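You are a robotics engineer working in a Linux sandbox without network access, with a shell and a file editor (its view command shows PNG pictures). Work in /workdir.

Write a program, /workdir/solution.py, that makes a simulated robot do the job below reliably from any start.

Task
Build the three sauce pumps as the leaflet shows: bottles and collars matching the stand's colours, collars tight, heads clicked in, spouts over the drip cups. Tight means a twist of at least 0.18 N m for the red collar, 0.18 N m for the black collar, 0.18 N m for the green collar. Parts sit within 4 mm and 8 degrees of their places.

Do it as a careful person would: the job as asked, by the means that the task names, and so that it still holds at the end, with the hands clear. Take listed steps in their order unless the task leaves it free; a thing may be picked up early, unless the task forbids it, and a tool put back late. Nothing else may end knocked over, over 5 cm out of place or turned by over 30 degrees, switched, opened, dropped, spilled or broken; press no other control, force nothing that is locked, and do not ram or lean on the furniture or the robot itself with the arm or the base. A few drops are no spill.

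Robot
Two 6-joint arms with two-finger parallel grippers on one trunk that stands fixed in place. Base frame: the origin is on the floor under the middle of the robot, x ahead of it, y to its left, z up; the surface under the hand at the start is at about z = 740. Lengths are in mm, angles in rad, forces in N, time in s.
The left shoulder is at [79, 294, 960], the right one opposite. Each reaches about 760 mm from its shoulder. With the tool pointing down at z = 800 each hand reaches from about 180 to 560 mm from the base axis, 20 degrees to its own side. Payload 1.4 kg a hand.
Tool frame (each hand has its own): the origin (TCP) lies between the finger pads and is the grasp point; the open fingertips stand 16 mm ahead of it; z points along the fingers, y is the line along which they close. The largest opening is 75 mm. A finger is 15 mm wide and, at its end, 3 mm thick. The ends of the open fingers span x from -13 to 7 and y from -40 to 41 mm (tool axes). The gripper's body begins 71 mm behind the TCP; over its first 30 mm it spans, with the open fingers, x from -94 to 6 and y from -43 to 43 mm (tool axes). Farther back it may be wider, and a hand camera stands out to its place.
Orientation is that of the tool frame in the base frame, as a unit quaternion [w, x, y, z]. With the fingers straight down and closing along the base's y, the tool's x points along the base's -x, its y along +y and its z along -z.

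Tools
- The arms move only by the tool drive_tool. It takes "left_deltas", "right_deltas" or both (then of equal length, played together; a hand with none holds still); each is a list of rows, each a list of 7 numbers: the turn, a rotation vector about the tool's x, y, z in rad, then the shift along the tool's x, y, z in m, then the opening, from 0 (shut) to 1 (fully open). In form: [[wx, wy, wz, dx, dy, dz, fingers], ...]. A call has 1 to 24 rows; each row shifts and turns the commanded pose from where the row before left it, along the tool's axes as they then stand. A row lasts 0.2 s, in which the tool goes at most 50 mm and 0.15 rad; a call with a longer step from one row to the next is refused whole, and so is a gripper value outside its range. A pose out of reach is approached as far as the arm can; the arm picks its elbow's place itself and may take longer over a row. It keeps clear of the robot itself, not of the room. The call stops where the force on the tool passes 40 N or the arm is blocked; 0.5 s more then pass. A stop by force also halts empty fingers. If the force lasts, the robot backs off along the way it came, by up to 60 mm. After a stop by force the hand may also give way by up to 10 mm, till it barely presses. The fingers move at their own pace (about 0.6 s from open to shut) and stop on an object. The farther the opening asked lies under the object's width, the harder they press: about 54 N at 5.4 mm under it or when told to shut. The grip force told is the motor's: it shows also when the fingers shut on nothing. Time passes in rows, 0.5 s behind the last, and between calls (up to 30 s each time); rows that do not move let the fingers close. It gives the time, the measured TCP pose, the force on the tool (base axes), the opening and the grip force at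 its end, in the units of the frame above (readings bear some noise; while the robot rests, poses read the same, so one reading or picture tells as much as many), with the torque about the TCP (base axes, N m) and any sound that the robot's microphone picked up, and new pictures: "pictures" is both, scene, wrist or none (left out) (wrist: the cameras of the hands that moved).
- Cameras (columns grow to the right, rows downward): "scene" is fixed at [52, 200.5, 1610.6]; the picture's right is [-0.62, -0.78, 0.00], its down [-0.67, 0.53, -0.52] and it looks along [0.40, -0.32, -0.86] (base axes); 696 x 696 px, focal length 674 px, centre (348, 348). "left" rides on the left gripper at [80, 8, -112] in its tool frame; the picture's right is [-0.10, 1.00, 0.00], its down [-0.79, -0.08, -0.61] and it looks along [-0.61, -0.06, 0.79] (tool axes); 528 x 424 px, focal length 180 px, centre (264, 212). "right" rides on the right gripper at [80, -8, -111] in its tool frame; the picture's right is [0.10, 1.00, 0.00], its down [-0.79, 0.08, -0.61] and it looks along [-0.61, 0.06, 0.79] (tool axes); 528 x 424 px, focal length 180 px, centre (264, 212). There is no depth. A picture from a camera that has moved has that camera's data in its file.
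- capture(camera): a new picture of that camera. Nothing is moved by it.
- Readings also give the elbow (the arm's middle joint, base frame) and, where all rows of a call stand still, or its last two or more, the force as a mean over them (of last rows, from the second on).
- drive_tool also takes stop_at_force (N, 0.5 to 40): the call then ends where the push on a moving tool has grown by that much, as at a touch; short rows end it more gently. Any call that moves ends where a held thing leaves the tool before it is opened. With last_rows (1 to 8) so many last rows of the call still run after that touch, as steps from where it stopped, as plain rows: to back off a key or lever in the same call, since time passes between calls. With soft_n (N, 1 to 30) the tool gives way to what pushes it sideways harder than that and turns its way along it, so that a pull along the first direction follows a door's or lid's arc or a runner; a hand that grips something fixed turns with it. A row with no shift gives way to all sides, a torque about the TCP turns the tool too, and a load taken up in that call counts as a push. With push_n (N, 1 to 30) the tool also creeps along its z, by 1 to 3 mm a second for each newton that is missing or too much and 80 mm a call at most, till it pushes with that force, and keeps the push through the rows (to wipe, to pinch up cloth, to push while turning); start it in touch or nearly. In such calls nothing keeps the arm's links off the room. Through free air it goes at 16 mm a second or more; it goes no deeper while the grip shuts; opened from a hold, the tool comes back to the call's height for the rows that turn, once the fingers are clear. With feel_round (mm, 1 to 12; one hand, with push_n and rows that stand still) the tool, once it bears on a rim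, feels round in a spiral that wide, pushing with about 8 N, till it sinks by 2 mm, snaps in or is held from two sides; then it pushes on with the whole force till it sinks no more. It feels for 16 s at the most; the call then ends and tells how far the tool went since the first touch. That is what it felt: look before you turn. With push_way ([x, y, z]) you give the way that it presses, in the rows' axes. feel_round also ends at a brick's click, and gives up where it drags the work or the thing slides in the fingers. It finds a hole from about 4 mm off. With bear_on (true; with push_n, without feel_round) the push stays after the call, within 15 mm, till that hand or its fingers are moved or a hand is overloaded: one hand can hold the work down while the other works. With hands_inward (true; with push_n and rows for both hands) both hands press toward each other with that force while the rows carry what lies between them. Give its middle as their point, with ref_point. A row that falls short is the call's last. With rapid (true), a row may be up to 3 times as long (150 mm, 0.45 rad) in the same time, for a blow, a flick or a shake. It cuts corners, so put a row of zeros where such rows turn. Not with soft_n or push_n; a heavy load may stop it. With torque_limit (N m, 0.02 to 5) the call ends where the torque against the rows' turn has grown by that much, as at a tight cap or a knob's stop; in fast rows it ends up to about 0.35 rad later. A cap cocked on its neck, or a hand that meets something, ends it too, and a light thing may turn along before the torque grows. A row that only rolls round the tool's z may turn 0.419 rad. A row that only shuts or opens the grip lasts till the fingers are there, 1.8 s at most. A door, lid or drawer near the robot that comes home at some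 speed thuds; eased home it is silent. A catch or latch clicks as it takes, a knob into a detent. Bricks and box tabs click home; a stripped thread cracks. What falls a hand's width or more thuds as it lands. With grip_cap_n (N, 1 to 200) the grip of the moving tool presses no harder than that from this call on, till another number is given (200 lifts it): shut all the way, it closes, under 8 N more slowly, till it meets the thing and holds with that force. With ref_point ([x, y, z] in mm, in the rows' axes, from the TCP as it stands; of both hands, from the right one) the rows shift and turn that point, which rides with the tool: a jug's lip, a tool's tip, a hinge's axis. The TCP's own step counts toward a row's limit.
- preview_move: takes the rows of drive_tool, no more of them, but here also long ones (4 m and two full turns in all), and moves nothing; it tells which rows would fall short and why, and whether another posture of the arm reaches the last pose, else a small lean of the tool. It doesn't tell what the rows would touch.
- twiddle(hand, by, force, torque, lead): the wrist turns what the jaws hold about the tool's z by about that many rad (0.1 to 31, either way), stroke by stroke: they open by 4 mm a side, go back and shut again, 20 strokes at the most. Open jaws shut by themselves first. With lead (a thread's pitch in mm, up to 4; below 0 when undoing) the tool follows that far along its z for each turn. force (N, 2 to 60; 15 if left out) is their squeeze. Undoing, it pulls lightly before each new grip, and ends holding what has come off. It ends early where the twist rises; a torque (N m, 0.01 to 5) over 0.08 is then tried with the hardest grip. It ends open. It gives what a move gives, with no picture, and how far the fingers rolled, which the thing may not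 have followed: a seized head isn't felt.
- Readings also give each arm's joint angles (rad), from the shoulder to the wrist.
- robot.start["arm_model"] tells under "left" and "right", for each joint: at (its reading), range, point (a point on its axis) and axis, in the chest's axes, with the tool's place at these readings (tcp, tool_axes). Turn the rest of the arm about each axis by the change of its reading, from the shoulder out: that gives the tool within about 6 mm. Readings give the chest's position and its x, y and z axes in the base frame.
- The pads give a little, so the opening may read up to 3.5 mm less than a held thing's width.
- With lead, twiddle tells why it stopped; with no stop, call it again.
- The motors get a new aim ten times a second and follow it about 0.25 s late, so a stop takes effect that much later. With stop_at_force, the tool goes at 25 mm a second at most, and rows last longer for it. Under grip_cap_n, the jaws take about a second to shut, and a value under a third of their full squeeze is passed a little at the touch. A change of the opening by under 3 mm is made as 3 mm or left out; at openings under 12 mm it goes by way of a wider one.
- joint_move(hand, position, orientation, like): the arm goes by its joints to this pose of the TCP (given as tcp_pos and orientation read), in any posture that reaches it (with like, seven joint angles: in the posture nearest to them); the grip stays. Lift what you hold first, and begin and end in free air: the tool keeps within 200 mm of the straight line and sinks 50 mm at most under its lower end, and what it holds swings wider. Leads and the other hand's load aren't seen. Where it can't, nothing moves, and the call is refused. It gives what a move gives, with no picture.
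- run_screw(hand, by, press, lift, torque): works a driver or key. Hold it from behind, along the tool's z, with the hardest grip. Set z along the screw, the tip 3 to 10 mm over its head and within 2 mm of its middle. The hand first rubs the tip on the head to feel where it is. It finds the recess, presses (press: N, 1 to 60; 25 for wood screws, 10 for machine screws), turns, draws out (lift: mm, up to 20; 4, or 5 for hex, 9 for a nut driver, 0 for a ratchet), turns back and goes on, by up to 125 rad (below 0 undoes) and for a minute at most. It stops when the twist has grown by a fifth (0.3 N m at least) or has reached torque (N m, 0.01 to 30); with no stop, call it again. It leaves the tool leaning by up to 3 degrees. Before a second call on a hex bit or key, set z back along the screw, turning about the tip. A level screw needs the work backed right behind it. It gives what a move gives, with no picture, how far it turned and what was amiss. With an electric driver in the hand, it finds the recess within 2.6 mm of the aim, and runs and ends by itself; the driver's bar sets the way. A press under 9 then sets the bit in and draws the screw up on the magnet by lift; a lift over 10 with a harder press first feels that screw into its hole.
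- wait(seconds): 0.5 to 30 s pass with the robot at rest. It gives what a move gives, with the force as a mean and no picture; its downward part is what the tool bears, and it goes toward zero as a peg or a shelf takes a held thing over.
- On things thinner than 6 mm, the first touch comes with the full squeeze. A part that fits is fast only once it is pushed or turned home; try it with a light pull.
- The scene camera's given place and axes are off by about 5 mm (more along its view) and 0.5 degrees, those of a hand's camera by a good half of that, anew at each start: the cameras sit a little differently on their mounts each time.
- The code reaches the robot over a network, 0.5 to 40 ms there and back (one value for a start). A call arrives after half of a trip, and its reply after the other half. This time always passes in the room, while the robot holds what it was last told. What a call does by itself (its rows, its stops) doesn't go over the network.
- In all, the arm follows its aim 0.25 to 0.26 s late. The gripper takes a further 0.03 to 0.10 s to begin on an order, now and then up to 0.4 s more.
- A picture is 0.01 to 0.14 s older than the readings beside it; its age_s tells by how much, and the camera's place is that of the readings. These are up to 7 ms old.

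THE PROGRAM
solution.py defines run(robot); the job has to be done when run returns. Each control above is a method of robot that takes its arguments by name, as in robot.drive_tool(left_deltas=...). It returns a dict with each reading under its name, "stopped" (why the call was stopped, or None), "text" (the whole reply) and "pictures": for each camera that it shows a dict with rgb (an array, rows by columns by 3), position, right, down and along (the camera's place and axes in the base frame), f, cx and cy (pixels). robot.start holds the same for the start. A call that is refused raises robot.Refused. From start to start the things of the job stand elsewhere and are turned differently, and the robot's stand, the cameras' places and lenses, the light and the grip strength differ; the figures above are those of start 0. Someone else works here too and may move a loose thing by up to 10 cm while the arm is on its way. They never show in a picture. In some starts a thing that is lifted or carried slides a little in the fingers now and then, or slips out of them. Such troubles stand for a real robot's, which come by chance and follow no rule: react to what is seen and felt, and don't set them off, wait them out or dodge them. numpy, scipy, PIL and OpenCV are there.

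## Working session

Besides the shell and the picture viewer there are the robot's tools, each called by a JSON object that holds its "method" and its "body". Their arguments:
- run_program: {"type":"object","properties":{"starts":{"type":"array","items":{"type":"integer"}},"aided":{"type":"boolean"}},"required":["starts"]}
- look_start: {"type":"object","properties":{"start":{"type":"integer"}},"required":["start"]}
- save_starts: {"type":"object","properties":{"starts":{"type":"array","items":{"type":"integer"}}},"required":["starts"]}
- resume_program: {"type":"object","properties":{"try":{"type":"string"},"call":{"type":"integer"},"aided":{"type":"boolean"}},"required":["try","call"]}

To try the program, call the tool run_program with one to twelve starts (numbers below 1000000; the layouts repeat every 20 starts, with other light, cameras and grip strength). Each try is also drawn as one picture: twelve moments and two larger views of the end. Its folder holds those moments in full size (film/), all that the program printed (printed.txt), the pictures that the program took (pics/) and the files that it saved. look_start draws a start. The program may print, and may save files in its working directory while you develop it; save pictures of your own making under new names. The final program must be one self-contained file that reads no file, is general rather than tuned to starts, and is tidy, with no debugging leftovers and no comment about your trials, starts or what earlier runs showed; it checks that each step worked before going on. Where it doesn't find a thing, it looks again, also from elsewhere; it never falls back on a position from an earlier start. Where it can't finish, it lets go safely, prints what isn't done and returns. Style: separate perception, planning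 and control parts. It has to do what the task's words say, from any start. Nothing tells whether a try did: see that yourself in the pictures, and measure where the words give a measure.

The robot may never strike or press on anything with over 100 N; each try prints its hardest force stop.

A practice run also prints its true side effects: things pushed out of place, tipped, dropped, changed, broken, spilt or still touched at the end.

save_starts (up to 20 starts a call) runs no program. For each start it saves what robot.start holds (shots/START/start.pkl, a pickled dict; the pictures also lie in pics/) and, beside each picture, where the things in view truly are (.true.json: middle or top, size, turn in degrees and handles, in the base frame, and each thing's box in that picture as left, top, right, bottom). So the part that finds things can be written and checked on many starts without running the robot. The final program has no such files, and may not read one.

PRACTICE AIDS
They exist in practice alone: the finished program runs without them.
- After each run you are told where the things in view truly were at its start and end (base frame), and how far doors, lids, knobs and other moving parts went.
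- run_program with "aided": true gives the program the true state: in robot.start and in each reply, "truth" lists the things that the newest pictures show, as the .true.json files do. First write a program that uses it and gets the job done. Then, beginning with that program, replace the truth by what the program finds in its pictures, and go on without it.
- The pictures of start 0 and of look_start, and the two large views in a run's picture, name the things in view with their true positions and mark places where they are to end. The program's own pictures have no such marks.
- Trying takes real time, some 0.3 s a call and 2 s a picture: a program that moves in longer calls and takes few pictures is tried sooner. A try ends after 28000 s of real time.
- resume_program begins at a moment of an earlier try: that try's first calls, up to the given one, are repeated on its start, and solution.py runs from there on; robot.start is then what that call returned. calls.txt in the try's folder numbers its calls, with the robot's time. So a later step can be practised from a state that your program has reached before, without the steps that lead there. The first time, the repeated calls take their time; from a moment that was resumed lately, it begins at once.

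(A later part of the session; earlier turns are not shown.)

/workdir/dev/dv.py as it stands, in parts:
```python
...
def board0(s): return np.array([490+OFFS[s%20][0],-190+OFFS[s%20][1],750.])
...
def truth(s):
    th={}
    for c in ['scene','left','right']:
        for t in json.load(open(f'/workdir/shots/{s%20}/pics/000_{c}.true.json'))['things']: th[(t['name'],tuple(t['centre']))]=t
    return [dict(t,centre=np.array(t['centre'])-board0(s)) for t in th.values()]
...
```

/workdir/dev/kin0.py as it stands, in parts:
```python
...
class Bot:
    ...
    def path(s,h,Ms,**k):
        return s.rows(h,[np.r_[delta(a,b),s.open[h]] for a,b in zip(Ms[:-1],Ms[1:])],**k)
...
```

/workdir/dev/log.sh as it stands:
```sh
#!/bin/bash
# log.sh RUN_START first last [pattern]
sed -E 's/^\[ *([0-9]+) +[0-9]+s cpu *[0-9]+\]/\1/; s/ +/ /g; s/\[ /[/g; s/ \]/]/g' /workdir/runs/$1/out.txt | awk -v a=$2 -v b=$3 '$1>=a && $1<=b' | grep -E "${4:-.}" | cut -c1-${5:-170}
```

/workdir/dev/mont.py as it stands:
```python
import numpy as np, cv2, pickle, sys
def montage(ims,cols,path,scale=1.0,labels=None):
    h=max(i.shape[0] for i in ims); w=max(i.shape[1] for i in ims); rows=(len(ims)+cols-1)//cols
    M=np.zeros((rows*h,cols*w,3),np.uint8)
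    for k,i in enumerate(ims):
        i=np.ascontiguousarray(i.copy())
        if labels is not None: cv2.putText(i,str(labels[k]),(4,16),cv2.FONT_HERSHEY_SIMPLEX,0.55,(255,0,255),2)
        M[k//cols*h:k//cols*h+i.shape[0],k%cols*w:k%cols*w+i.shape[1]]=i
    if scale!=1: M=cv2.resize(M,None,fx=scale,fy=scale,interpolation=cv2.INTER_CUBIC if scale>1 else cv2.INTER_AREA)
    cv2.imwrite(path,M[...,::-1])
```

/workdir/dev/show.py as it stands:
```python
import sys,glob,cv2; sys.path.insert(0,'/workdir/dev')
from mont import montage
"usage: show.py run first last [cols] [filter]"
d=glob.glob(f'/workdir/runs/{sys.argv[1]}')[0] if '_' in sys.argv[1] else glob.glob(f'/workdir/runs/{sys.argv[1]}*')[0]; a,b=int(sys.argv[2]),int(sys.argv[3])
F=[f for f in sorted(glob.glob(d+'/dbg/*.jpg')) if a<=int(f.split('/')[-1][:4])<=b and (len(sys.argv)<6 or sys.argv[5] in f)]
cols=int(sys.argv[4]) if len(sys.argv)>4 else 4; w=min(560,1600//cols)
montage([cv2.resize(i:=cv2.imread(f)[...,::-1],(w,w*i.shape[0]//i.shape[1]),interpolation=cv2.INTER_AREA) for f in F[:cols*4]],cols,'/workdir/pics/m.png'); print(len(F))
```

```bash
cd /workdir; dev/log.sh 042_start18 0 9999 'TASK|SETBACK|SEARCH|SURVEY|found spring|PLAN.*spring|sits\? spring|ENTERED|DOWN' 190 | awk '$1>560' | head -80; cat src/b_models.py | sed -n '95,260p'
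```

```text
580 TASK collar red place
609 ENTERED 17.04 of 16.9 from [-0.83 -0.43 5.59] | true-est [-1.26 -0.61 21.14] tilt 1 (est 0) yaw -81.0 age 1
610 DOWN 17.9 of 16.9
616 TASK collar red fasten
691 TASK spring red place
691 PLAN take spring [-69.27 294.77 6.76] 4.34 l(-76,284,19 w14 tilt0) l(52,93,147 w14 tilt90)
705 PLAN leave spring [-69.43 293.17 50.49] 2.4 l(54,92,147 w14 tilt90)
714 ENTERED 19.2 of 22.0 from [-0.14 0. 4.85] | true-est [-2.35 -0.22 24.3] tilt 180 (est 0) yaw 6.0 age 1
715 DOWN 24.9 of 22.0
721 sits? spring [-0.06 -0.25 0.] -84.64 18 0.51 free 0.52 [-6.66 -4.04 0.01 2.24 -2.13 -2.96] | true-est [0.31 1.1 0.1] tilt 180 (est 0) yaw 4.0 age 0
721 TASK spring black place
721 PLAN take spring [145.9 -69.77 17.93] 4.48 r(141,-73,41 w14 tilt30) r(53,-5,162 w14 tilt30)
736 PLAN leave spring [145.68 -69.46 60.65] 2.0 r(50,5,160 w14 tilt30)
750 ENTERED 9.62 of 16.0 from [-0.51 -0.1 3.89] | true-est [0.54 -1.27 11.72] tilt 0 (est 0) yaw 96.0 age 2
751 DOWN 19.23 of 16.0
757 sits? spring [0.04 -0.38 0.] -35.75 24 0.32 free 0.5 [8.07 -13.78 -0.08 6.44 1.62 4.94] | true-est [-0.61 0.29 0.1] tilt 0 (est 0) yaw 95.0 age 0
757 TASK spring green place
793 found spring [-82.84 519.09 11.7] up 0.96 [12.14 6.] | true-est [138.84 -439.09 120.3] tilt 180 (est 16) yaw 4.0 age 0
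793 SEARCHED None missing
793 PLAN take spring [-82.84 519.09 11.7] 7.04 l(-88,523,30 w14 tilt57) l(48,-72,157 w14 tilt70)
802 SETBACK the fingers have missed the spring [-88.78 522.72 28.9]
819 SEARCHED [-88.78 522.72 28.9] missing
819 TASK spring green place
819 PLAN take spring [-84.1 519.26 10.73] 7.91 l(-89,519,30 w14 tilt52) l(48,-72,157 w14 tilt70)
828 SETBACK the fingers have missed the spring [-87.52 514.93 27.97]
845 SEARCHED [-87.52 514.93 27.97] missing
845 TASK spring green place
845 PLAN take spring [-82.85 515.93 9.99] 9.34 l(-89,522,26 w14 tilt55) l(47,-71,153 w14 tilt70)
855 SETBACK the fingers have missed the spring [-88.38 522.78 25.88]
871 SEARCHED [-88.38 522.78 25.88] missing
871 TASK spring green place
871 PLAN take spring [-82.85 515.93 9.99] 10.09 l(-90,515,27 w14 tilt50) l(47,-71,153 w14 tilt70)
875 SETBACK the spring is not where it was [-82.85 515.93 9.99]
890 SEARCHED [-82.85 515.93 9.99] missing spring
890 TASK spring green place
926 found spring [38.78 -391.55 8.03] up 1.0 [15.32 3.14] | true-est [-0.78 0.55 -0.03] tilt 0 (est 0) yaw 153.0 age 0
926 SEARCHED None missing
926 PLAN take spring [38.78 -391.55 8.03] 2.6 r(37,-393,29 w14 tilt30) r(54,-82,160 w14 tilt30)
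939 PLAN leave spring [30.44 -397.24 52.58] 1.86 r(54,-84,159 w14 tilt68)
946 ENTERED 18.28 of 16.0 from [-0.03 0.07 6.16] | true-est [0.8 10.13 28.38] tilt 38 (est 0) yaw 180.0 age 1
946 DOWN 18.28 of 16.0
952 sits? spring [-0.38 0.02 0.] -108.39 26 0.27 free 0.67 [16.52 -12.21 -0.51 5.21 5.44 -0.23] | true-est [3.33 10.74 34.1] tilt 38 (est 0) yaw 180.0 age 7
952 TASK head red place
979 ENTERED 15.18 of 22.9 from [-0.27 -0.87 3.04] | true-est [-1.23 -0.47 19.09] tilt 2 (est 0) yaw -141.0 age 1
980 DOWN 26.2 of 22.9
986 TASK head red fasten
1004 TASK head black place
1058 ENTERED 1.6 of 22.9 from [0.52 0.04 4.8] | true-est [-8.76 57.2 -21.57] tilt 2 (est 2) yaw -92.0 age 61
1063 ENTERED 1.26 of 22.9 from [-1.52 -3.36 1.74] | true-est [-4.56 61.94 -22.41] tilt 2 (est 2) yaw -92.0 age 66
1074 ENTERED 1.66 of 22.9 from [-1.65 -3.5 3.31] | true-est [-5.31 62.72 -23.41] tilt 0 (est 1) yaw -92.0 age 1
1082 ENTERED 1.22 of 22.9 from [-0.89 -4.36 5.69] | true-est [-5.28 62.65 -24.16] tilt 0 (est 1) yaw -92.0 age 2
1091 ENTERED 1.07 of 22.9 from [-1.39 -4.45 3.64] | true-est [-4.23 63.17 -24.24] tilt 0 (est 1) yaw -92.0 age 1
1103 ENTERED 1.54 of 22.9 from [-0.52 -5.79 4.1] | true-est [-4.9 64.39 -23.83] tilt 0 (est 2) yaw -92.0 age 2
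1119 SETBACK the head does not go in None
1120 TASK head black place
1147 ENTERED 16.28 of 22.9 from [0.14 0.34 6.05] | true-est [-19.62 53.27 -8.91] tilt 0 (est 0) yaw -92.0 age 1
1148 DOWN 24.94 of 22.9
1154 TASK head black fasten
1172 TASK head green place
1225 ENTERED 17.76 of 22.9 from [-0. 0.28 5.87] | true-est [1.07 0.26 23.41] tilt 1 (est 0) yaw -140.0 age 1
1226 DOWN 25.37 of 22.9
1232 TASK head green fasten
    face = leaflet_face([-1, 1, 1, -1], [0, 0, 1, 1])
    return Shape(PAPER).hull(face, face + EX).outline(face, (60, 44)).finish()


def with_bore(shape, height, radius, count, material=BLACK):
    return shape.circle(on_axis(height), radius, count).of(material).rod(on_axis(height - 1), on_axis(height + 0.05),
                                                                          radius).finish()


def cup_shape():
    shape = Shape(YELLOW).rod(on_axis(0), on_axis(CUP_HEIGHT), 17.6, CUP_RADIUS, 5)
    return shape.circle(on_axis(CUP_HEIGHT), CUP_RADIUS, 36).circle(on_axis(0), 17.6, 28).finish()


def bottle_shape(material):
    def section(z):
        return [(a * (BOTTLE_HALF - 2.4 * k), b * (BOTTLE_HALF - 2.4 * (1 - k)), z)
                for a, b, k in itertools.product((1, -1), (1, -1), (0, 1))]

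    shape, flat = Shape(material), BOTTLE_HALF - 4
    shape.hull(section(0), section(80), circle_points(on_axis(87), EZ, NECK_RADIUS, 8)[0])
    for a, b in itertools.product((flat, -flat), repeat=2):
        shape.rod((a, b, 4), (a, b, 77), 4, count=12, solid=False)
    for z, side in itertools.product((0, 80), (BOTTLE_HALF, -BOTTLE_HALF)):
        shape.line((-flat, side, z), (flat, side, z), 8).line((side, -flat, z), (side, flat, z), 8)
    shape.rod(on_axis(87), on_axis(BOTTLE_HEIGHT), NECK_RADIUS, count=5).circle(on_axis(BOTTLE_HEIGHT), NECK_RADIUS, 24)
    return with_bore(shape, BOTTLE_HEIGHT, 10.75, 20)


def tube_shape():
    shape = Shape(WHITE).rod(on_axis(0), on_axis(58), 4, count=14).circle(on_axis(0), 3.7, 8)
    shape.rod(on_axis(58), on_axis(67), 4, TUBE_RADIUS, 3).rod(on_axis(67), on_axis(FLANGE_Z), TUBE_RADIUS, count=8)
    shape.rod(on_axis(FLANGE_Z), on_axis(FLANGE_TOP), 16.1)
    shape.circle(on_axis(FLANGE_Z), 16.1, 20).circle(on_axis(FLANGE_TOP), 16.1, 20)
    shape.rod(on_axis(FLANGE_TOP), on_axis(TUBE_HEIGHT), TUBE_RADIUS, count=7)
    return with_bore(shape.circle(on_axis(TUBE_HEIGHT), TUBE_RADIUS, 28), TUBE_HEIGHT, BORE_RADIUS, 24, GREY)


def collar_shape(material):
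    shape = Shape(material).rod(on_axis(0), on_axis(COLLAR_HEIGHT), COLLAR_RADIUS, count=4)
    shape.circle(on_axis(15.3), 20.2, 36).circle(on_axis(0.7), 20.2, 28)
    shape.circle(on_axis(0), 17.5, 20).circle(on_axis(COLLAR_HEIGHT), COLLAR_HOLE, 28)
    return shape.hollow([(COLLAR_HOLE, COLLAR_HEIGHT), (19.5, COLLAR_HEIGHT), (20.2, 15.3), (20.2, 0.7), (19.5, 0),
                         (17.5, 0), (COLLAR_HOLE, COLLAR_CEILING)]).finish()


def spring_shape():
    shape = Shape(COIL).rod(on_axis(0), on_axis(SPRING_HEIGHT), SPRING_RADIUS, count=10)
    return shape.circle(on_axis(0.4), SPRING_RADIUS, 12).circle(on_axis(SPRING_HEIGHT - 0.4), SPRING_RADIUS, 12).finish()


def head_shape():
    shape = Shape(WHITE).rod(on_axis(0), on_axis(STEM_HEIGHT), STEM_RADIUS, count=8).circle(on_axis(0.2), 4.3, 8)
    shape.rod(on_axis(STEM_HEIGHT), on_axis(HEAD_HEIGHT), KNOB_RADIUS, count=5)
    shape.circle(on_axis(STEM_HEIGHT), 13.4, 24).circle(on_axis(HEAD_HEIGHT), 13, 24)
    out, down = SPOUT_BEND - SPOUT_ROOT, SPOUT_END - SPOUT_BEND
    shape.rod(SPOUT_ROOT, SPOUT_BEND + 2 * EX, SPOUT_RADIUS).rod(SPOUT_BEND, SPOUT_END, SPOUT_RADIUS)
    shape.rod(SPOUT_ROOT + 0.25 * out, SPOUT_ROOT + 0.93 * out, SPOUT_RADIUS, count=14, solid=False)
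    shape.rod(SPOUT_BEND + 0.3 * down, SPOUT_END, SPOUT_RADIUS, count=3, solid=False)
    return shape.circle(SPOUT_END, SPOUT_RADIUS, 8, down).finish()


class Kind:
    """A kind of part. anchor is the middle of its thickest place and turns its symmetry about z (0: round).

    rests lists the directions of its own frame that point up when it lies still on a level top.
    """

    def __init__(self, name, colour, shape, anchor, turns, rests):
        self.name, self.colour, self.shape, self.anchor, self.turns = name, colour, shape, on_axis(anchor), turns
        self.rests, self.material = unit(rests), shape.solids[0].material
        self.stands = name in ("drip cup", "bottle", "collar")
        self.thickness = max(-solid.distance(self.anchor[None])[0] for solid in shape.solids)
        self.skin = shape.skin(float(np.clip(self.thickness / 2, 4, 9)))
        self.corners = shape.corners[ConvexHull(shape.corners).vertices]
        step, random = float(np.clip(self.thickness / 3, 2.5, 8)), np.random.default_rng(0)
        grid = np.mgrid[tuple(slice(a - 12, b + 12, step) for a, b in zip(shape.corners.min(0), shape.corners.max(0)))]
        grid = random.permutation(grid.reshape(3, -1).T)
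        depth = shape.distance(grid, 12)
        kept = random.random(len(grid)) < np.where(depth < -4, 0.3, 1)
        self.core, self.halo = grid[(depth < -1) & kept][:140], grid[(depth > 3) & (depth < 8)][:100]

    def __str__(self):
        return f"{self.colour} {self.name}".strip()

    def nearest_rest(self, poses):
        """For each pose: the one of rests that is nearest to pointing up, as a direction in the outer frame."""
        azimuth = heading(poses[..., 2, :3])
        if self.turns:
            azimuth = azimuth - wrap(azimuth, 2 * np.pi / self.turns)
        ups = self.rests @ np.swapaxes(poses[..., :3, :3] @ rot_about(EZ, azimuth), -1, -2)
        return np.take_along_axis(ups, ups[..., 2:].argmax(-2)[..., None], -2)[..., 0, :]

    def hover(self, poses):
        """How far above the ground the part's lowest point is."""
        corners = apply(poses, self.corners)
        return (corners[..., 2] - ground(corners)).min(-1)


def ground(points):
    x, y = points[..., 0], points[..., 1]
    on_board = (np.abs(x) < BOARD_HALF[0]) & (np.abs(y) < BOARD_HALF[1])
    return np.where((x > -55.2) & (x < 94.7) & (np.abs(y) < 124.6), PLATE_Z, np.where(on_board, 0, TABLE_Z))


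CUP = Kind("drip cup", "", cup_shape(), CUP_HEIGHT / 2, 0, [EZ, -EZ])
BOTTLES = {colour: Kind("bottle", colour, bottle_shape(material), 44, 4, [EZ, EX])
           for colour, material in COLOURS.items()}
TUBE = Kind("tube", "", tube_shape(), 80, 0, [EZ, (1, 0, 0.13), -EZ])
COLLARS = {colour: Kind("collar", colour, collar_shape(material), COLLAR_HEIGHT / 2, 0, [EZ, EX, -EZ])
           for colour, material in COLOURS.items()}
SPRING = Kind("spring", "", spring_shape(), SPRING_HEIGHT / 2, 0, [EZ, EX, -EZ])
HEAD = Kind("head", "", head_shape(), (STEM_HEIGHT + HEAD_HEIGHT) / 2, 1, [EZ, (-0.15, 1, 0), (-0.15, -1, 0), -EZ])


KIT = [BOTTLES["green"], BOTTLES["red"], BOTTLES["black"], *COLLARS.values()] + 3 * [CUP, TUBE, HEAD, SPRING]


class Part(Body):
    """station names the pump that the part has been put into, and fast tells that it is screwed or clicked home."""

    def __init__(self, kind, pose):
        super().__init__(kind.shape, pose)
        self.kind, self.skin = kind, kind.skin
        self.station, self.fast = None, False


@dataclass(frozen=True)
class Fitting:
    """How a part goes into a pump.

    Its tip, a height in its own frame, passes the level of the mouth with so much play, and it comes to rest at the
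    level of the seat. It may be let go above that by any of the drops. Within the snug distance of its seat it can lie
    in no other way. guides names the parts that lie under it.
    """
    tip: float
    mouth: float
    seat: float
    play: float
    drops: tuple
    snug: float
    guides: tuple = ()


NECK_TOP = PLATE_Z + BOTTLE_HEIGHT
TUBE_TOP = NECK_TOP - FLANGE_Z + TUBE_HEIGHT
SPRING_TOP = TUBE_TOP + 12
IN_RACK = np.array([(RACK_X, y, RACK_TOP - FLANGE_Z) for y in HOLDER_YS])
THREAD_PITCH, NEARLY_TIGHT_LEVEL, TIGHT_LEVEL = 3.0, 101.7, 100.0
CLICKED_LEVEL, SPOUT_HEADING = 124.9, np.pi

# In the leaflet's order.
FITTINGS = {
    "drip cup": Fitting(0, PLATE_Z + 3, PLATE_Z, 2.5, (0, 3, 7), 2.5),
    "bottle": Fitting(0, POCKET_TOP, PLATE_Z, 2.5, (0, 10), 5),
    "tube": Fitting(0, NECK_TOP, NECK_TOP - FLANGE_Z, 3.0, (0, 12, 24), 5, ("bottle",)),
    "collar": Fitting(COLLAR_CEILING, TUBE_TOP, 106.0, 0.6, (1,), 7, ("tube", "bottle")),
    "spring": Fitting(0, TUBE_TOP, SPRING_TOP - SPRING_HEIGHT, 0.6, (2, 8, 13), 13, ("tube", "collar", "bottle")),
    "head": Fitting(0, SPRING_TOP, 127.0, 0.6, (0,), 12, ("tube", "collar", "bottle", "spring")),
}


# Cuts through a finger from its tip back: z, its front and rear x, and its inner and outer face beyond the half opening.
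FINGER_CUTS = np.array([[17.3, 5.0, -4.0, 0.2, 3.4],
                        [-1.0, 5.0, -19.0, 0.3, 5.4],
                        [-36.0, 5.0, -52.0, 2.6, 18.5],
```

```bash
cd /workdir; dev/log.sh 042_start18 926 953 . 190; python dev/show.py 042_start18 930 952 5; cat dev/dbg.py
```

```text
926 spin 168.75 168.93
926 refit head [-0.07 -0.1 0.25 0.01 0.09 -0.1] 323 0.82
926 spin 122.57 125.21
926 refit head [-0.62 0.74 -0.28 0.29 -0.12 -0.14] 383 0.62
926 spin 78.37 78.95
926 refit head [0. -0.07 0.11 0.64 -0.38 -0.18] 311 0.55
926 pump red 113 0.57
926 pump black 93 0.55
926 pump green 112 0.65
926 found spring [38.78 -391.55 8.03] up 1.0 [15.32 3.14] | true-est [-0.78 0.55 -0.03] tilt 0 (est 0) yaw 153.0 age 0
926 SEARCHED None missing
926 PLAN take spring [38.78 -391.55 8.03] 2.6 r(37,-393,29 w14 tilt30) r(54,-82,160 w14 tilt30)
930 look r 273 0.6 [-0.06 0.11 0.13 0.16 1.71 -0.2]
930 refit spring [0.75 -1.6 0. -0.8 -0.09 -0.67] 22 0.54
930 truth | true-est [0.03 0.64 0.64] tilt 0 (est 2) yaw 153.0 age 0
930 room 6.0 6.0
933 look r 198 0.53 [0.09 -0.01 -0.15 -0.5 -1.8 -0.09]
933 refit spring [-0.74 1.55 -0.01 -0.23 0.27 0.59] 22 0.5
933 at grip [-1.1 1.67 0.27 0.85 2.28 1.22] [-0.1 -1. 1.5]
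936 shut 12.8 13.7 22.3
937 look r 230 0.53 [0.13 -0. -0.08 -0.01 0.66 0.42]
937 in hand spring [-0.32 -0.01 -0.19 -0.9 -0.2 -0.6]
939 look r 341 0.58 [-0.02 0.06 0.06 0.21 0.49 -1.26]
939 slip? 26 0.33 30 0.53 22.3
939 in hand spring [-0.11 -38.13 -0.35 -0.77 0.19 -0.54]
939 in hand spring [-0.03 -0.1 -0.06 0.1 0.09 0.06]
939 PLAN leave spring [30.44 -397.24 52.58] 1.86 r(54,-84,159 w14 tilt68)
941 look r 329 0.71 [0.16 0.1 0.07 -0.39 0.36 0.82]
941 slip? 31 0.19 30 0.32 5.93
943 look r 666 0.65 [-0.09 -0.06 -0.2 0.25 -0.75 -0.1]
943 steer [-0.83 0.73 0.13] 42 0.58
943 seated green bottle [0.05 -0.02 -0.02] 2 0.39
943 seated green collar [0.49 -0.19 -0.07] 14 0.32
943 seated tube [-0.03 0.01 0.06] 26 0.82
945 steer [-0.61 -1.08 -0.64] 33 0.58
945 miss [-0. 0.07 1.16] [-0.12 -0.12]
946 sink 9 24.46 [-1.71 0.96 2.43]
946 ENTERED 18.28 of 16.0 from [-0.03 0.07 6.16] | true-est [0.8 10.13 28.38] tilt 38 (est 0) yaw 180.0 age 1
946 DOWN 18.28 of 16.0
952 look r 368 0.69 [0. -0.08 0.15 -0.1 0.61 0.52]
952 track spring [-1.04 -0.2 0.01] 112 0.55
952 seated spring [-0.38 0.02 -0.06] 26 0.27
952 sits? spring [-0.38 0.02 0.] -108.39 26 0.27 free 0.67 [16.52 -12.21 -0.51 5.21 5.44 -0.23] | true-est [3.33 10.74 34.1] tilt 38 (est 0) yaw 180.0 age 7
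952 TASK head red place
952 PLAN take head [-145.51 -280.41 4.34] 5.41 r(-182,-282,14 w28 tilt41) r(52,69,163 w28 tilt60)
7
"debug helpers for runs"
import pickle,time,os,sys,json
import numpy as np, cv2
np.set_printoptions(precision=1,suppress=True,linewidth=220)
STATE=dict(out=None,calls=0,time=0,n=0)
def P(*a):
    if STATE['out'] is None: STATE['out']=open('out.txt','a')
    print(f"[{STATE['calls']:4d} {STATE['time']:5.0f}s cpu{time.process_time():4.0f}]",*[round(float(x),2) if isinstance(x,(float,np.floating)) else x for x in a],file=STATE['out'],flush=True)
class Counting:
    def __init__(s,robot): s._r=robot; s.last=robot.start; s.truths=[(0,robot.start['truth'])] if robot.start.get('truth') else []; STATE['robot']=s
    def __getattr__(s,k):
        v=getattr(s._r,k)
        if not callable(v) or k=='Refused': return v
        def f(**kw):
            STATE['calls']+=1; r=v(**kw); STATE['time']=r.get('time',STATE['time'])
            if k=='capture' and r.get('truth'): s.truths=s.truths[-25:]+[(STATE['calls'],r['truth'])]
            if k!='capture':
                s.last=r
                with open('replies.txt','a') as o: print(STATE['calls'],k,{a:b for a,b in kw.items() if 'deltas' not in a},'|',' '.join(l for l in r['text'].split('\n') if not l.startswith(('left_','right_','chest','time'))),file=o)
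            return r
        return f
def snap(view,bodies,scene,tag,centre=None,half=70,sc=4):
    from dv import draw,around
    os.makedirs('dbg',exist_ok=True); STATE['n']+=1
    box=around(view,centre,half) if centre is not None else None
    im=draw(view,bodies,scene,sc=sc if box else 1.2,box=box,gamma=.75,r=14)
    cv2.putText(im,f"{STATE['calls']} {tag}",(4,16),0,.5,(255,255,0),1,cv2.LINE_AA)
    cv2.imwrite(f"dbg/{STATE['calls']:04d}_{STATE['n']:03d}_{tag.replace(' ','_')}.jpg",im[...,::-1])
D6=np.repeat([57.3,1],3)
def start_number():
    import re; m=re.search(r'start(\d+)',os.getcwd()); return int(m.group(1)) if m else 0
def describe(h):
    t=h.tool; return f"{h.arm.name[0]}({t[0,3]:.0f},{t[1,3]:.0f},{t[2,3]:.0f} w{h.width:.0f} tilt{np.degrees(np.arccos(-t[2,2])):.0f})"
def tell_truth(p):
    R=STATE.get('robot')
    if R is None or not R.truths: return ''
    from dv import board0
    B=board0(start_number()); T=[(c,t) for c,L in R.truths for t in L if p.kind.name.split()[-1] in t['name'] and p.kind.colour in t['name']]
    last=[x for x in T if x[0]==R.truths[-1][0] and np.linalg.norm(x[1]['centre']-B-p.middle)<25]
    c,t=min(last or T[::-1],key=lambda x:np.linalg.norm(x[1]['centre']-B-p.middle),default=(0,None))
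    return '' if t is None else f"| true-est {np.array(t['centre'])-B-p.middle} tilt {t['tilt']} (est {np.degrees(np.arccos(np.clip(p.pose[2,2],-1,1))):.0f}) yaw {t.get('yaw')} age {STATE['calls']-c}"
def kinds():
    import b_models as m
    return {str(k):k for k in m.KIT}
def checkpoint(job,task):
    import b_models as m
    K=kinds()
    class Pk(pickle.Pickler):
        def persistent_id(s,o):
            if isinstance(o,m.Kind): return ('k',str(o))
            if isinstance(o,m.Shape):
                for n,k in K.items():
                    if k.shape is o: return ('s',n)
                for n,k in enumerate([*m.GRIPPER.fingers,m.GRIPPER.palm,m.GRIPPER.camera]):
                    if k is o: return ('g',n)
            if isinstance(o,Counting): return ('r','')
    job.control.reply={k:v for k,v in job.control.reply.items() if k!='pictures'}
    os.makedirs('cp',exist_ok=True)
    import gzip
    with gzip.open(f"cp/{STATE['calls']}.pkl",'wb',compresslevel=1) as f: Pk(f).dump((job,STATE['calls']))
def restore(path,R=None):
    import b_models as m, gzip
    K=kinds()
    class U(pickle.Unpickler):
        def persistent_load(s,i): return R if i[0]=='r' else K[i[1]] if i[0]=='k' else K[i[1]].shape if i[0]=='s' else [*m.GRIPPER.fingers,m.GRIPPER.palm,m.GRIPPER.camera][i[1]]
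    job,STATE['calls']=U(gzip.open(path,'rb')).load(); return job
```

View /workdir/pics/m.png

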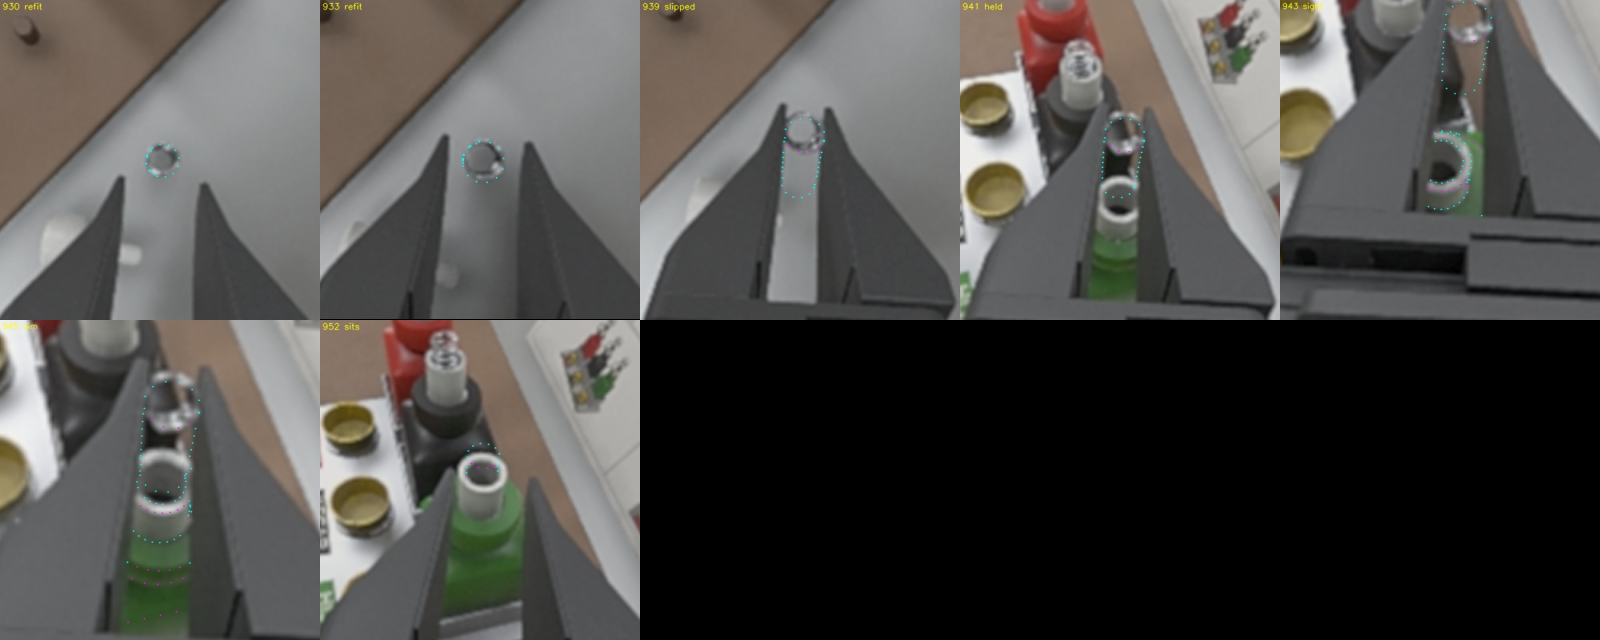

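```bash
cd /workdir; for s in 17 0 8; do echo "=== $s"; python - <<E
import sys; sys.path[:0]=['dev']
from dv import *
B=board0($s)
for t in truth($s):
    if 'spring' in t['name']: print(t['name'],np.array(t['centre'])-B,t['tilt'])
E
dev/log.sh 042_start$s 0 9999 'TASK spring|SETBACK|SURVEY|found spring|PLAN.*spring|towed' 135 | awk '{k=$2" "$3" "$4" "$5" "$6; if (k!=p) print; p=k}' | head -60; done
```

```text
=== 17
spring [-370.  -53. -732.] 0
spring [-478. -251. -742.] 0
49 found spring [70.14 -193.1 18.17] up 1.0 [22.43 6.5] | true-est [-0.14 0.1 -0.17] tilt 0 (est 0) yaw 83.0 age 0
49 found spring [-37.3 -391.41 7.86] up -1.0 [19.35 5.08] | true-est [-0.7 0.41 0.14] tilt 0 (est 180) yaw 85.0 age 0
49 found spring [156.5 -262.27 17.92] up -1.0 [16.51 4.93] | true-est [-0.5 0.27 0.08] tilt 0 (est 180) yaw -120.0 age 4
49 SURVEY leaflet [193.69 -0.21 -9.4] missing
285 SETBACK the tube is not where it was [147.35 -31.14 13.09]
574 SETBACK the red collar is not where it was [-59.89 179.87 8.03]
689 TASK spring red place
689 PLAN take spring [-37.3 -391.41 7.86] 1.97 r(-38,-392,29 w14 tilt20) r(56,78,161 w14 tilt20)
703 PLAN leave spring [-37.91 -390.91 50.46] 1.48 r(56,77,160 w14 tilt20)
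721 TASK spring black place
721 PLAN take spring [70.14 -193.1 18.17] 2.09 r(68,-197,38 w14 tilt30) r(53,3,159 w14 tilt30)
734 PLAN leave spring [69.63 -192.05 60.19] 1.45 r(53,3,159 w14 tilt30)
754 TASK spring green place
785 towed [0. -0. 7.25 48.49 15.85 0.]
785 PLAN take spring [156.5 -262.27 17.92] 3.44 r(155,-262,42 w14 tilt0) r(56,-81,158 w14 tilt0)
789 SETBACK the spring is not where it was [156.5 -262.27 17.92]
805 found spring [155.74 -262.16 18.13] up -1.0 [22.25 6.87] | true-est [0.26 0.16 -0.13] tilt 0 (est 180) yaw -120.0 age 38
805 TASK spring green place
805 PLAN take spring [155.74 -262.16 18.13] 5.98 r(155,-262,43 w14 tilt0) r(56,-80,158 w14 tilt0)
810 SETBACK the spring is not where it was [155.74 -262.16 18.13]
824 found spring [155.72 -261.85 18.28] up 1.0 [21.88 6.52] | true-est [-13.72 -5.15 -0.28] tilt 0 (est 0) yaw -121.0 age 55
824 TASK spring green place
850 towed [0. -0. 9.63 64.01 17.74 0.]
850 PLAN take spring [155.72 -261.85 18.28] 12.44 r(160,-262,21 w14 tilt7)
854 SETBACK the spring is not where it was [155.72 -261.85 18.28]
868 found spring [155.81 -261.97 18.11] up 1.0 [21.38 6.4] | true-est [-83.81 -27.03 -0.11] tilt 0 (est 0) yaw -127.0 age 34
868 TASK spring green place
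868 PLAN take spring [155.81 -261.97 18.11] 6.8 r(155,-262,43 w14 tilt0) r(56,-82,158 w14 tilt0)
872 SETBACK the spring is not where it was [155.81 -261.97 18.11]
887 found spring [155.96 -261.87 17.96] up 1.0 [20.66 6.21] | true-est [-83.96 -27.13 0.04] tilt 0 (est 0) yaw -127.0 age 53
887 TASK spring green place
887 PLAN take spring [155.96 -261.87 17.96] 9.91 r(155,-262,44 w14 tilt0) r(56,-80,160 w14 tilt0)
891 SETBACK the spring is not where it was [155.96 -261.87 17.96]
908 found spring [155.6 -261.52 18.11] up -1.0 [20.86 6.29] | true-est [-111.6 -29.48 -0.11] tilt 0 (est 180) yaw -129.0 age 0
908 TASK spring green place
908 PLAN take spring [155.6 -261.52 18.11] 8.83 r(156,-261,39 w14 tilt10) r(56,-81,161 w14 tilt10)
912 SETBACK the spring is not where it was [155.6 -261.52 18.11]
926 found spring [155.85 -262.08 18.17] up -1.0 [21.84 6.46] | true-est [-111.85 -28.92 -0.17] tilt 0 (est 180) yaw -129.0 age 0
926 TASK spring green place
926 PLAN take spring [155.85 -262.08 18.17] 13.03 r(155,-262,45 w14 tilt0) r(56,-80,160 w14 tilt0)
930 SETBACK the spring is not where it was [155.85 -262.08 18.17]
945 found spring [155.76 -261.93 18.26] up -1.0 [21.91 6.7] | true-est [-111.76 -29.07 -0.26] tilt 0 (est 180) yaw -129.0 age 0
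957 SETBACK out of reach None
1120 towed [0. -0. 0.5 -2.63 2.61 0.]
=== 0
spring [-307.  -64. -742.] 0
spring [-308.   56. -753.] 90
spring [-509. -162. -732.] 0
49 found spring [-19.09 -351.96 17.96] up 1.0 [17.24 4.1] | true-est [0.09 -0.04 0.04] tilt 0 (est 0) yaw -133.0 age 0
49 found spring [182.59 -134.23 -3.29] up 0.0 [19.42 5.63] | true-est [-0.59 0.23 0.29] tilt 90 (est 90) yaw -90.0 age 0
49 SURVEY leaflet [221. 79.97 -9.42] missing spring
60 found spring [225.42 286.48 -3.23] up 0.0 [9.69 4.55] | true-est [-43.42 -420.48 0.23] tilt 90 (est 90) yaw -90.0 age 0
60 SURVEY missing
60 PLAN take spring [182.59 -134.23 -3.29] 15.62 r(193,-133,9 w14 tilt31)
64 PLAN take spring [181.99 -134.25 -3.07] 166.21 r(169,-132,10 w14 tilt27)
73 SETBACK stopped in row 1 (right hand): the force on the tool passed its limit at 40 N (the readings are from after the stop); the co
89 found spring [191.64 -135.57 -3.12] up 0.0 [18.51 4.63] | true-est [0.36 0.57 0.12] tilt 90 (est 90) yaw -106.0 age 0
89 PLAN take spring [191.64 -135.57 -3.12] 14.24 r(191,-135,9 w14 tilt32)
100 SETBACK out of reach None
101 PLAN leave spring [192.59 -116.47 43.38] 3.12 r(-125,95,23 w14 tilt33)
103 PLAN leave spring [-115.6 103.18 44.69] 0.28 r(-133,59,22 w14 tilt39)
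115 SETBACK the spring is not where it was [-124.39 49.25 18.]
129 found spring [-131.03 54.54 17.9] up 1.0 [22.08 6.26] | true-est [0.03 0.46 0.1] tilt 180 (est 0) yaw 74.0 age 0
692 TASK spring green place
692 PLAN take spring [-131.03 54.54 17.9] 1.87 r(-133,56,38 w14 tilt20) r(55,-82,160 w14 tilt20)
697 SETBACK the spring is not where it was [-131.03 54.54 17.9]
711 found spring [-130.72 54.59 17.86] up 1.0 [21.98 6.28] | true-est [-0.28 0.41 0.14] tilt 180 (est 0) yaw 74.0 age 0
711 TASK spring green place
711 PLAN take spring [-130.72 54.59 17.86] 1.87 r(-130,52,38 w14 tilt20) r(55,-82,160 w14 tilt20)
723 PLAN leave spring [-132. 55.01 62.28] 1.64 r(55,-83,159 w14 tilt20)
739 TASK spring red place
739 PLAN take spring [-19.09 -351.96 17.96] 2.18 r(-21,-354,39 w14 tilt30) r(52,82,160 w14 tilt30)
752 PLAN leave spring [-19.79 -351.89 60.3] 1.74 r(52,83,159 w14 tilt30)
785 TASK spring black place
785 SETBACK no spring can be taken [225.42 286.48 -3.23]
802 TASK spring black place
802 SETBACK no spring can be taken [223.98 285.28 -7.4]
817 TASK spring black place
817 SETBACK no spring can be taken [219.34 285.1 -3.12]
832 TASK spring black place
832 SETBACK no spring can be taken [220.84 285.56 -6.98]
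847 TASK spring black place
847 SETBACK no spring can be taken [222.2 284.51 -6.73]
863 TASK spring black place
863 SETBACK no spring can be taken [219.82 285.64 -3.21]
878 TASK spring black place
878 SETBACK no spring can be taken [217.15 285.44 -3.27]
=== 8
spring [-312.  166. -747.] 70
spring [-575.  116. -732.] 0
spring [-429. -169. -742.] 0
52 found spring [-84.87 -123.89 17.89] up 1.0 [22.62 6.58] | true-est [-0.13 -0.11 0.11] tilt 0 (est 0) yaw 25.0 age 0
52 found spring [61.91 -410.12 7.62] up 1.0 [16.39 3.65] | true-est [-0.91 1.12 0.38] tilt 0 (est 0) yaw 138.0 age 0
52 found spring [175.98 -73.99 6.81] up 0.0 [13.21 4.36] | true-est [2.02 -0.01 -3.81] tilt 70 (est 90) yaw 139.0 age 0
52 SURVEY leaflet [193.94 0.04 -9.49] missing
99 PLAN take spring [175.98 -73.99 6.81] 9.48 r(159,-72,17 w14 tilt32) r(-80,242,17 w14 tilt30)
112 PLAN leave spring [174.73 -75.93 45.32] 7.38 r(80,-252,22 w14 tilt38)
154 SETBACK the drip cup does not sit right [-9.25 -80.66 19.69]
275 SETBACK the green bottle is not where it was [-119.13 101.56 51.55]
793 TASK spring red place
793 PLAN take spring [-84.9 -124.04 17.66] 2.25 r(-85,-120,37 w14 tilt30) r(53,84,159 w14 tilt30)
806 PLAN leave spring [-83.83 -123.88 59.87] 1.49 r(54,83,160 w14 tilt30)
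826 TASK spring black place
826 PLAN take spring [61.91 -410.12 7.62] 3.57 r(55,-407,29 w14 tilt40) r(48,-3,161 w14 tilt40)
840 PLAN leave spring [62.36 -409.84 49.56] 2.11 r(50,6,160 w14 tilt40)
860 TASK spring green place
860 PLAN take spring [98.71 -242.37 6.87] 13.65 r(87,-257,20 w14 tilt36)
865 SETBACK the spring is not where it was [98.88 -241.84 6.94]
881 found spring [99.1 -240.9 6.49] up 0.0 [15.71 3.5] | true-est [-0.1 -0.1 0.51] tilt 90 (est 90) yaw 141.0 age 0
881 TASK spring green place
881 PLAN take spring [99.1 -240.9 6.49] 8.24 r(86,-253,18 w14 tilt22) r(49,-70,157 w14 tilt70)
885 SETBACK the spring is not where it was [99.22 -242.11 6.94]
900 found spring [98.76 -241.72 6.28] up -0.0 [16.42 3.95] | true-est [0.24 0.72 0.72] tilt 90 (est 90) yaw 141.0 age 0
900 TASK spring green place
900 PLAN take spring [98.76 -241.72 6.28] 15.58 r(89,-252,19 w14 tilt34)
904 SETBACK the spring is not where it was [98.76 -241.72 6.28]
919 found spring [98.44 -242.03 6.66] up -0.0 [15.95 3.57] | true-est [0.56 1.03 0.34] tilt 90 (est 90) yaw 141.0 age 0
919 TASK spring green place
919 PLAN take spring [98.44 -242.03 6.66] 17.29 r(96,-239,19 w14 tilt33)
923 SETBACK the spring is not where it was [98.44 -242.03 6.66]
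938 found spring [98.57 -242.08 6.52] up -0.0 [15.63 3.52] | true-est [0.43 1.08 0.48] tilt 90 (est 90) yaw 141.0 age 0
938 TASK spring green place
938 PLAN take spring [98.57 -242.08 6.52] 16.51 r(89,-252,20 w14 tilt34)
942 SETBACK the spring is not where it was [98.57 -242.08 6.52]
957 found spring [-42.37 -100.5 17.84] up -0.18 [13.34 6.52] | true-est [98.37 100.5 114.16] tilt 0 (est 100) yaw 113.0 age 0
957 TASK spring green place
957 PLAN take spring [-42.37 -100.5 17.84] 3.14 r(-41,-119,30 w14 tilt30) r(46,-82,160 w14 tilt50)
961 PLAN take spring [-45.66 -105.98 20.32] 2.93 r(-46,-123,29 w14 tilt20) r(53,-86,158 w14 tilt60)
972 SETBACK the fingers have missed the spring [-45.85 -121.26 35.06]
989 TASK spring green place
1025 found spring [-261.1 378.76 140.21] up 0.0 [10.96 3.81] | true-est [317.1 -298.76 -8.21] tilt 0 (est 90) yaw 64.0 age 0
1025 PLAN take spring [-261.1 378.76 140.21] 2.96 r(-261,361,148 w14 tilt40) r(52,-87,157 w14 tilt50)
1029 PLAN take spring [-255.83 378.2 138.17] 2.96 r(-256,361,146 w14 tilt40) r(52,-87,157 w14 tilt50)
1039 SETBACK the fingers have missed the spring [-259.73 363.13 145.32]
```

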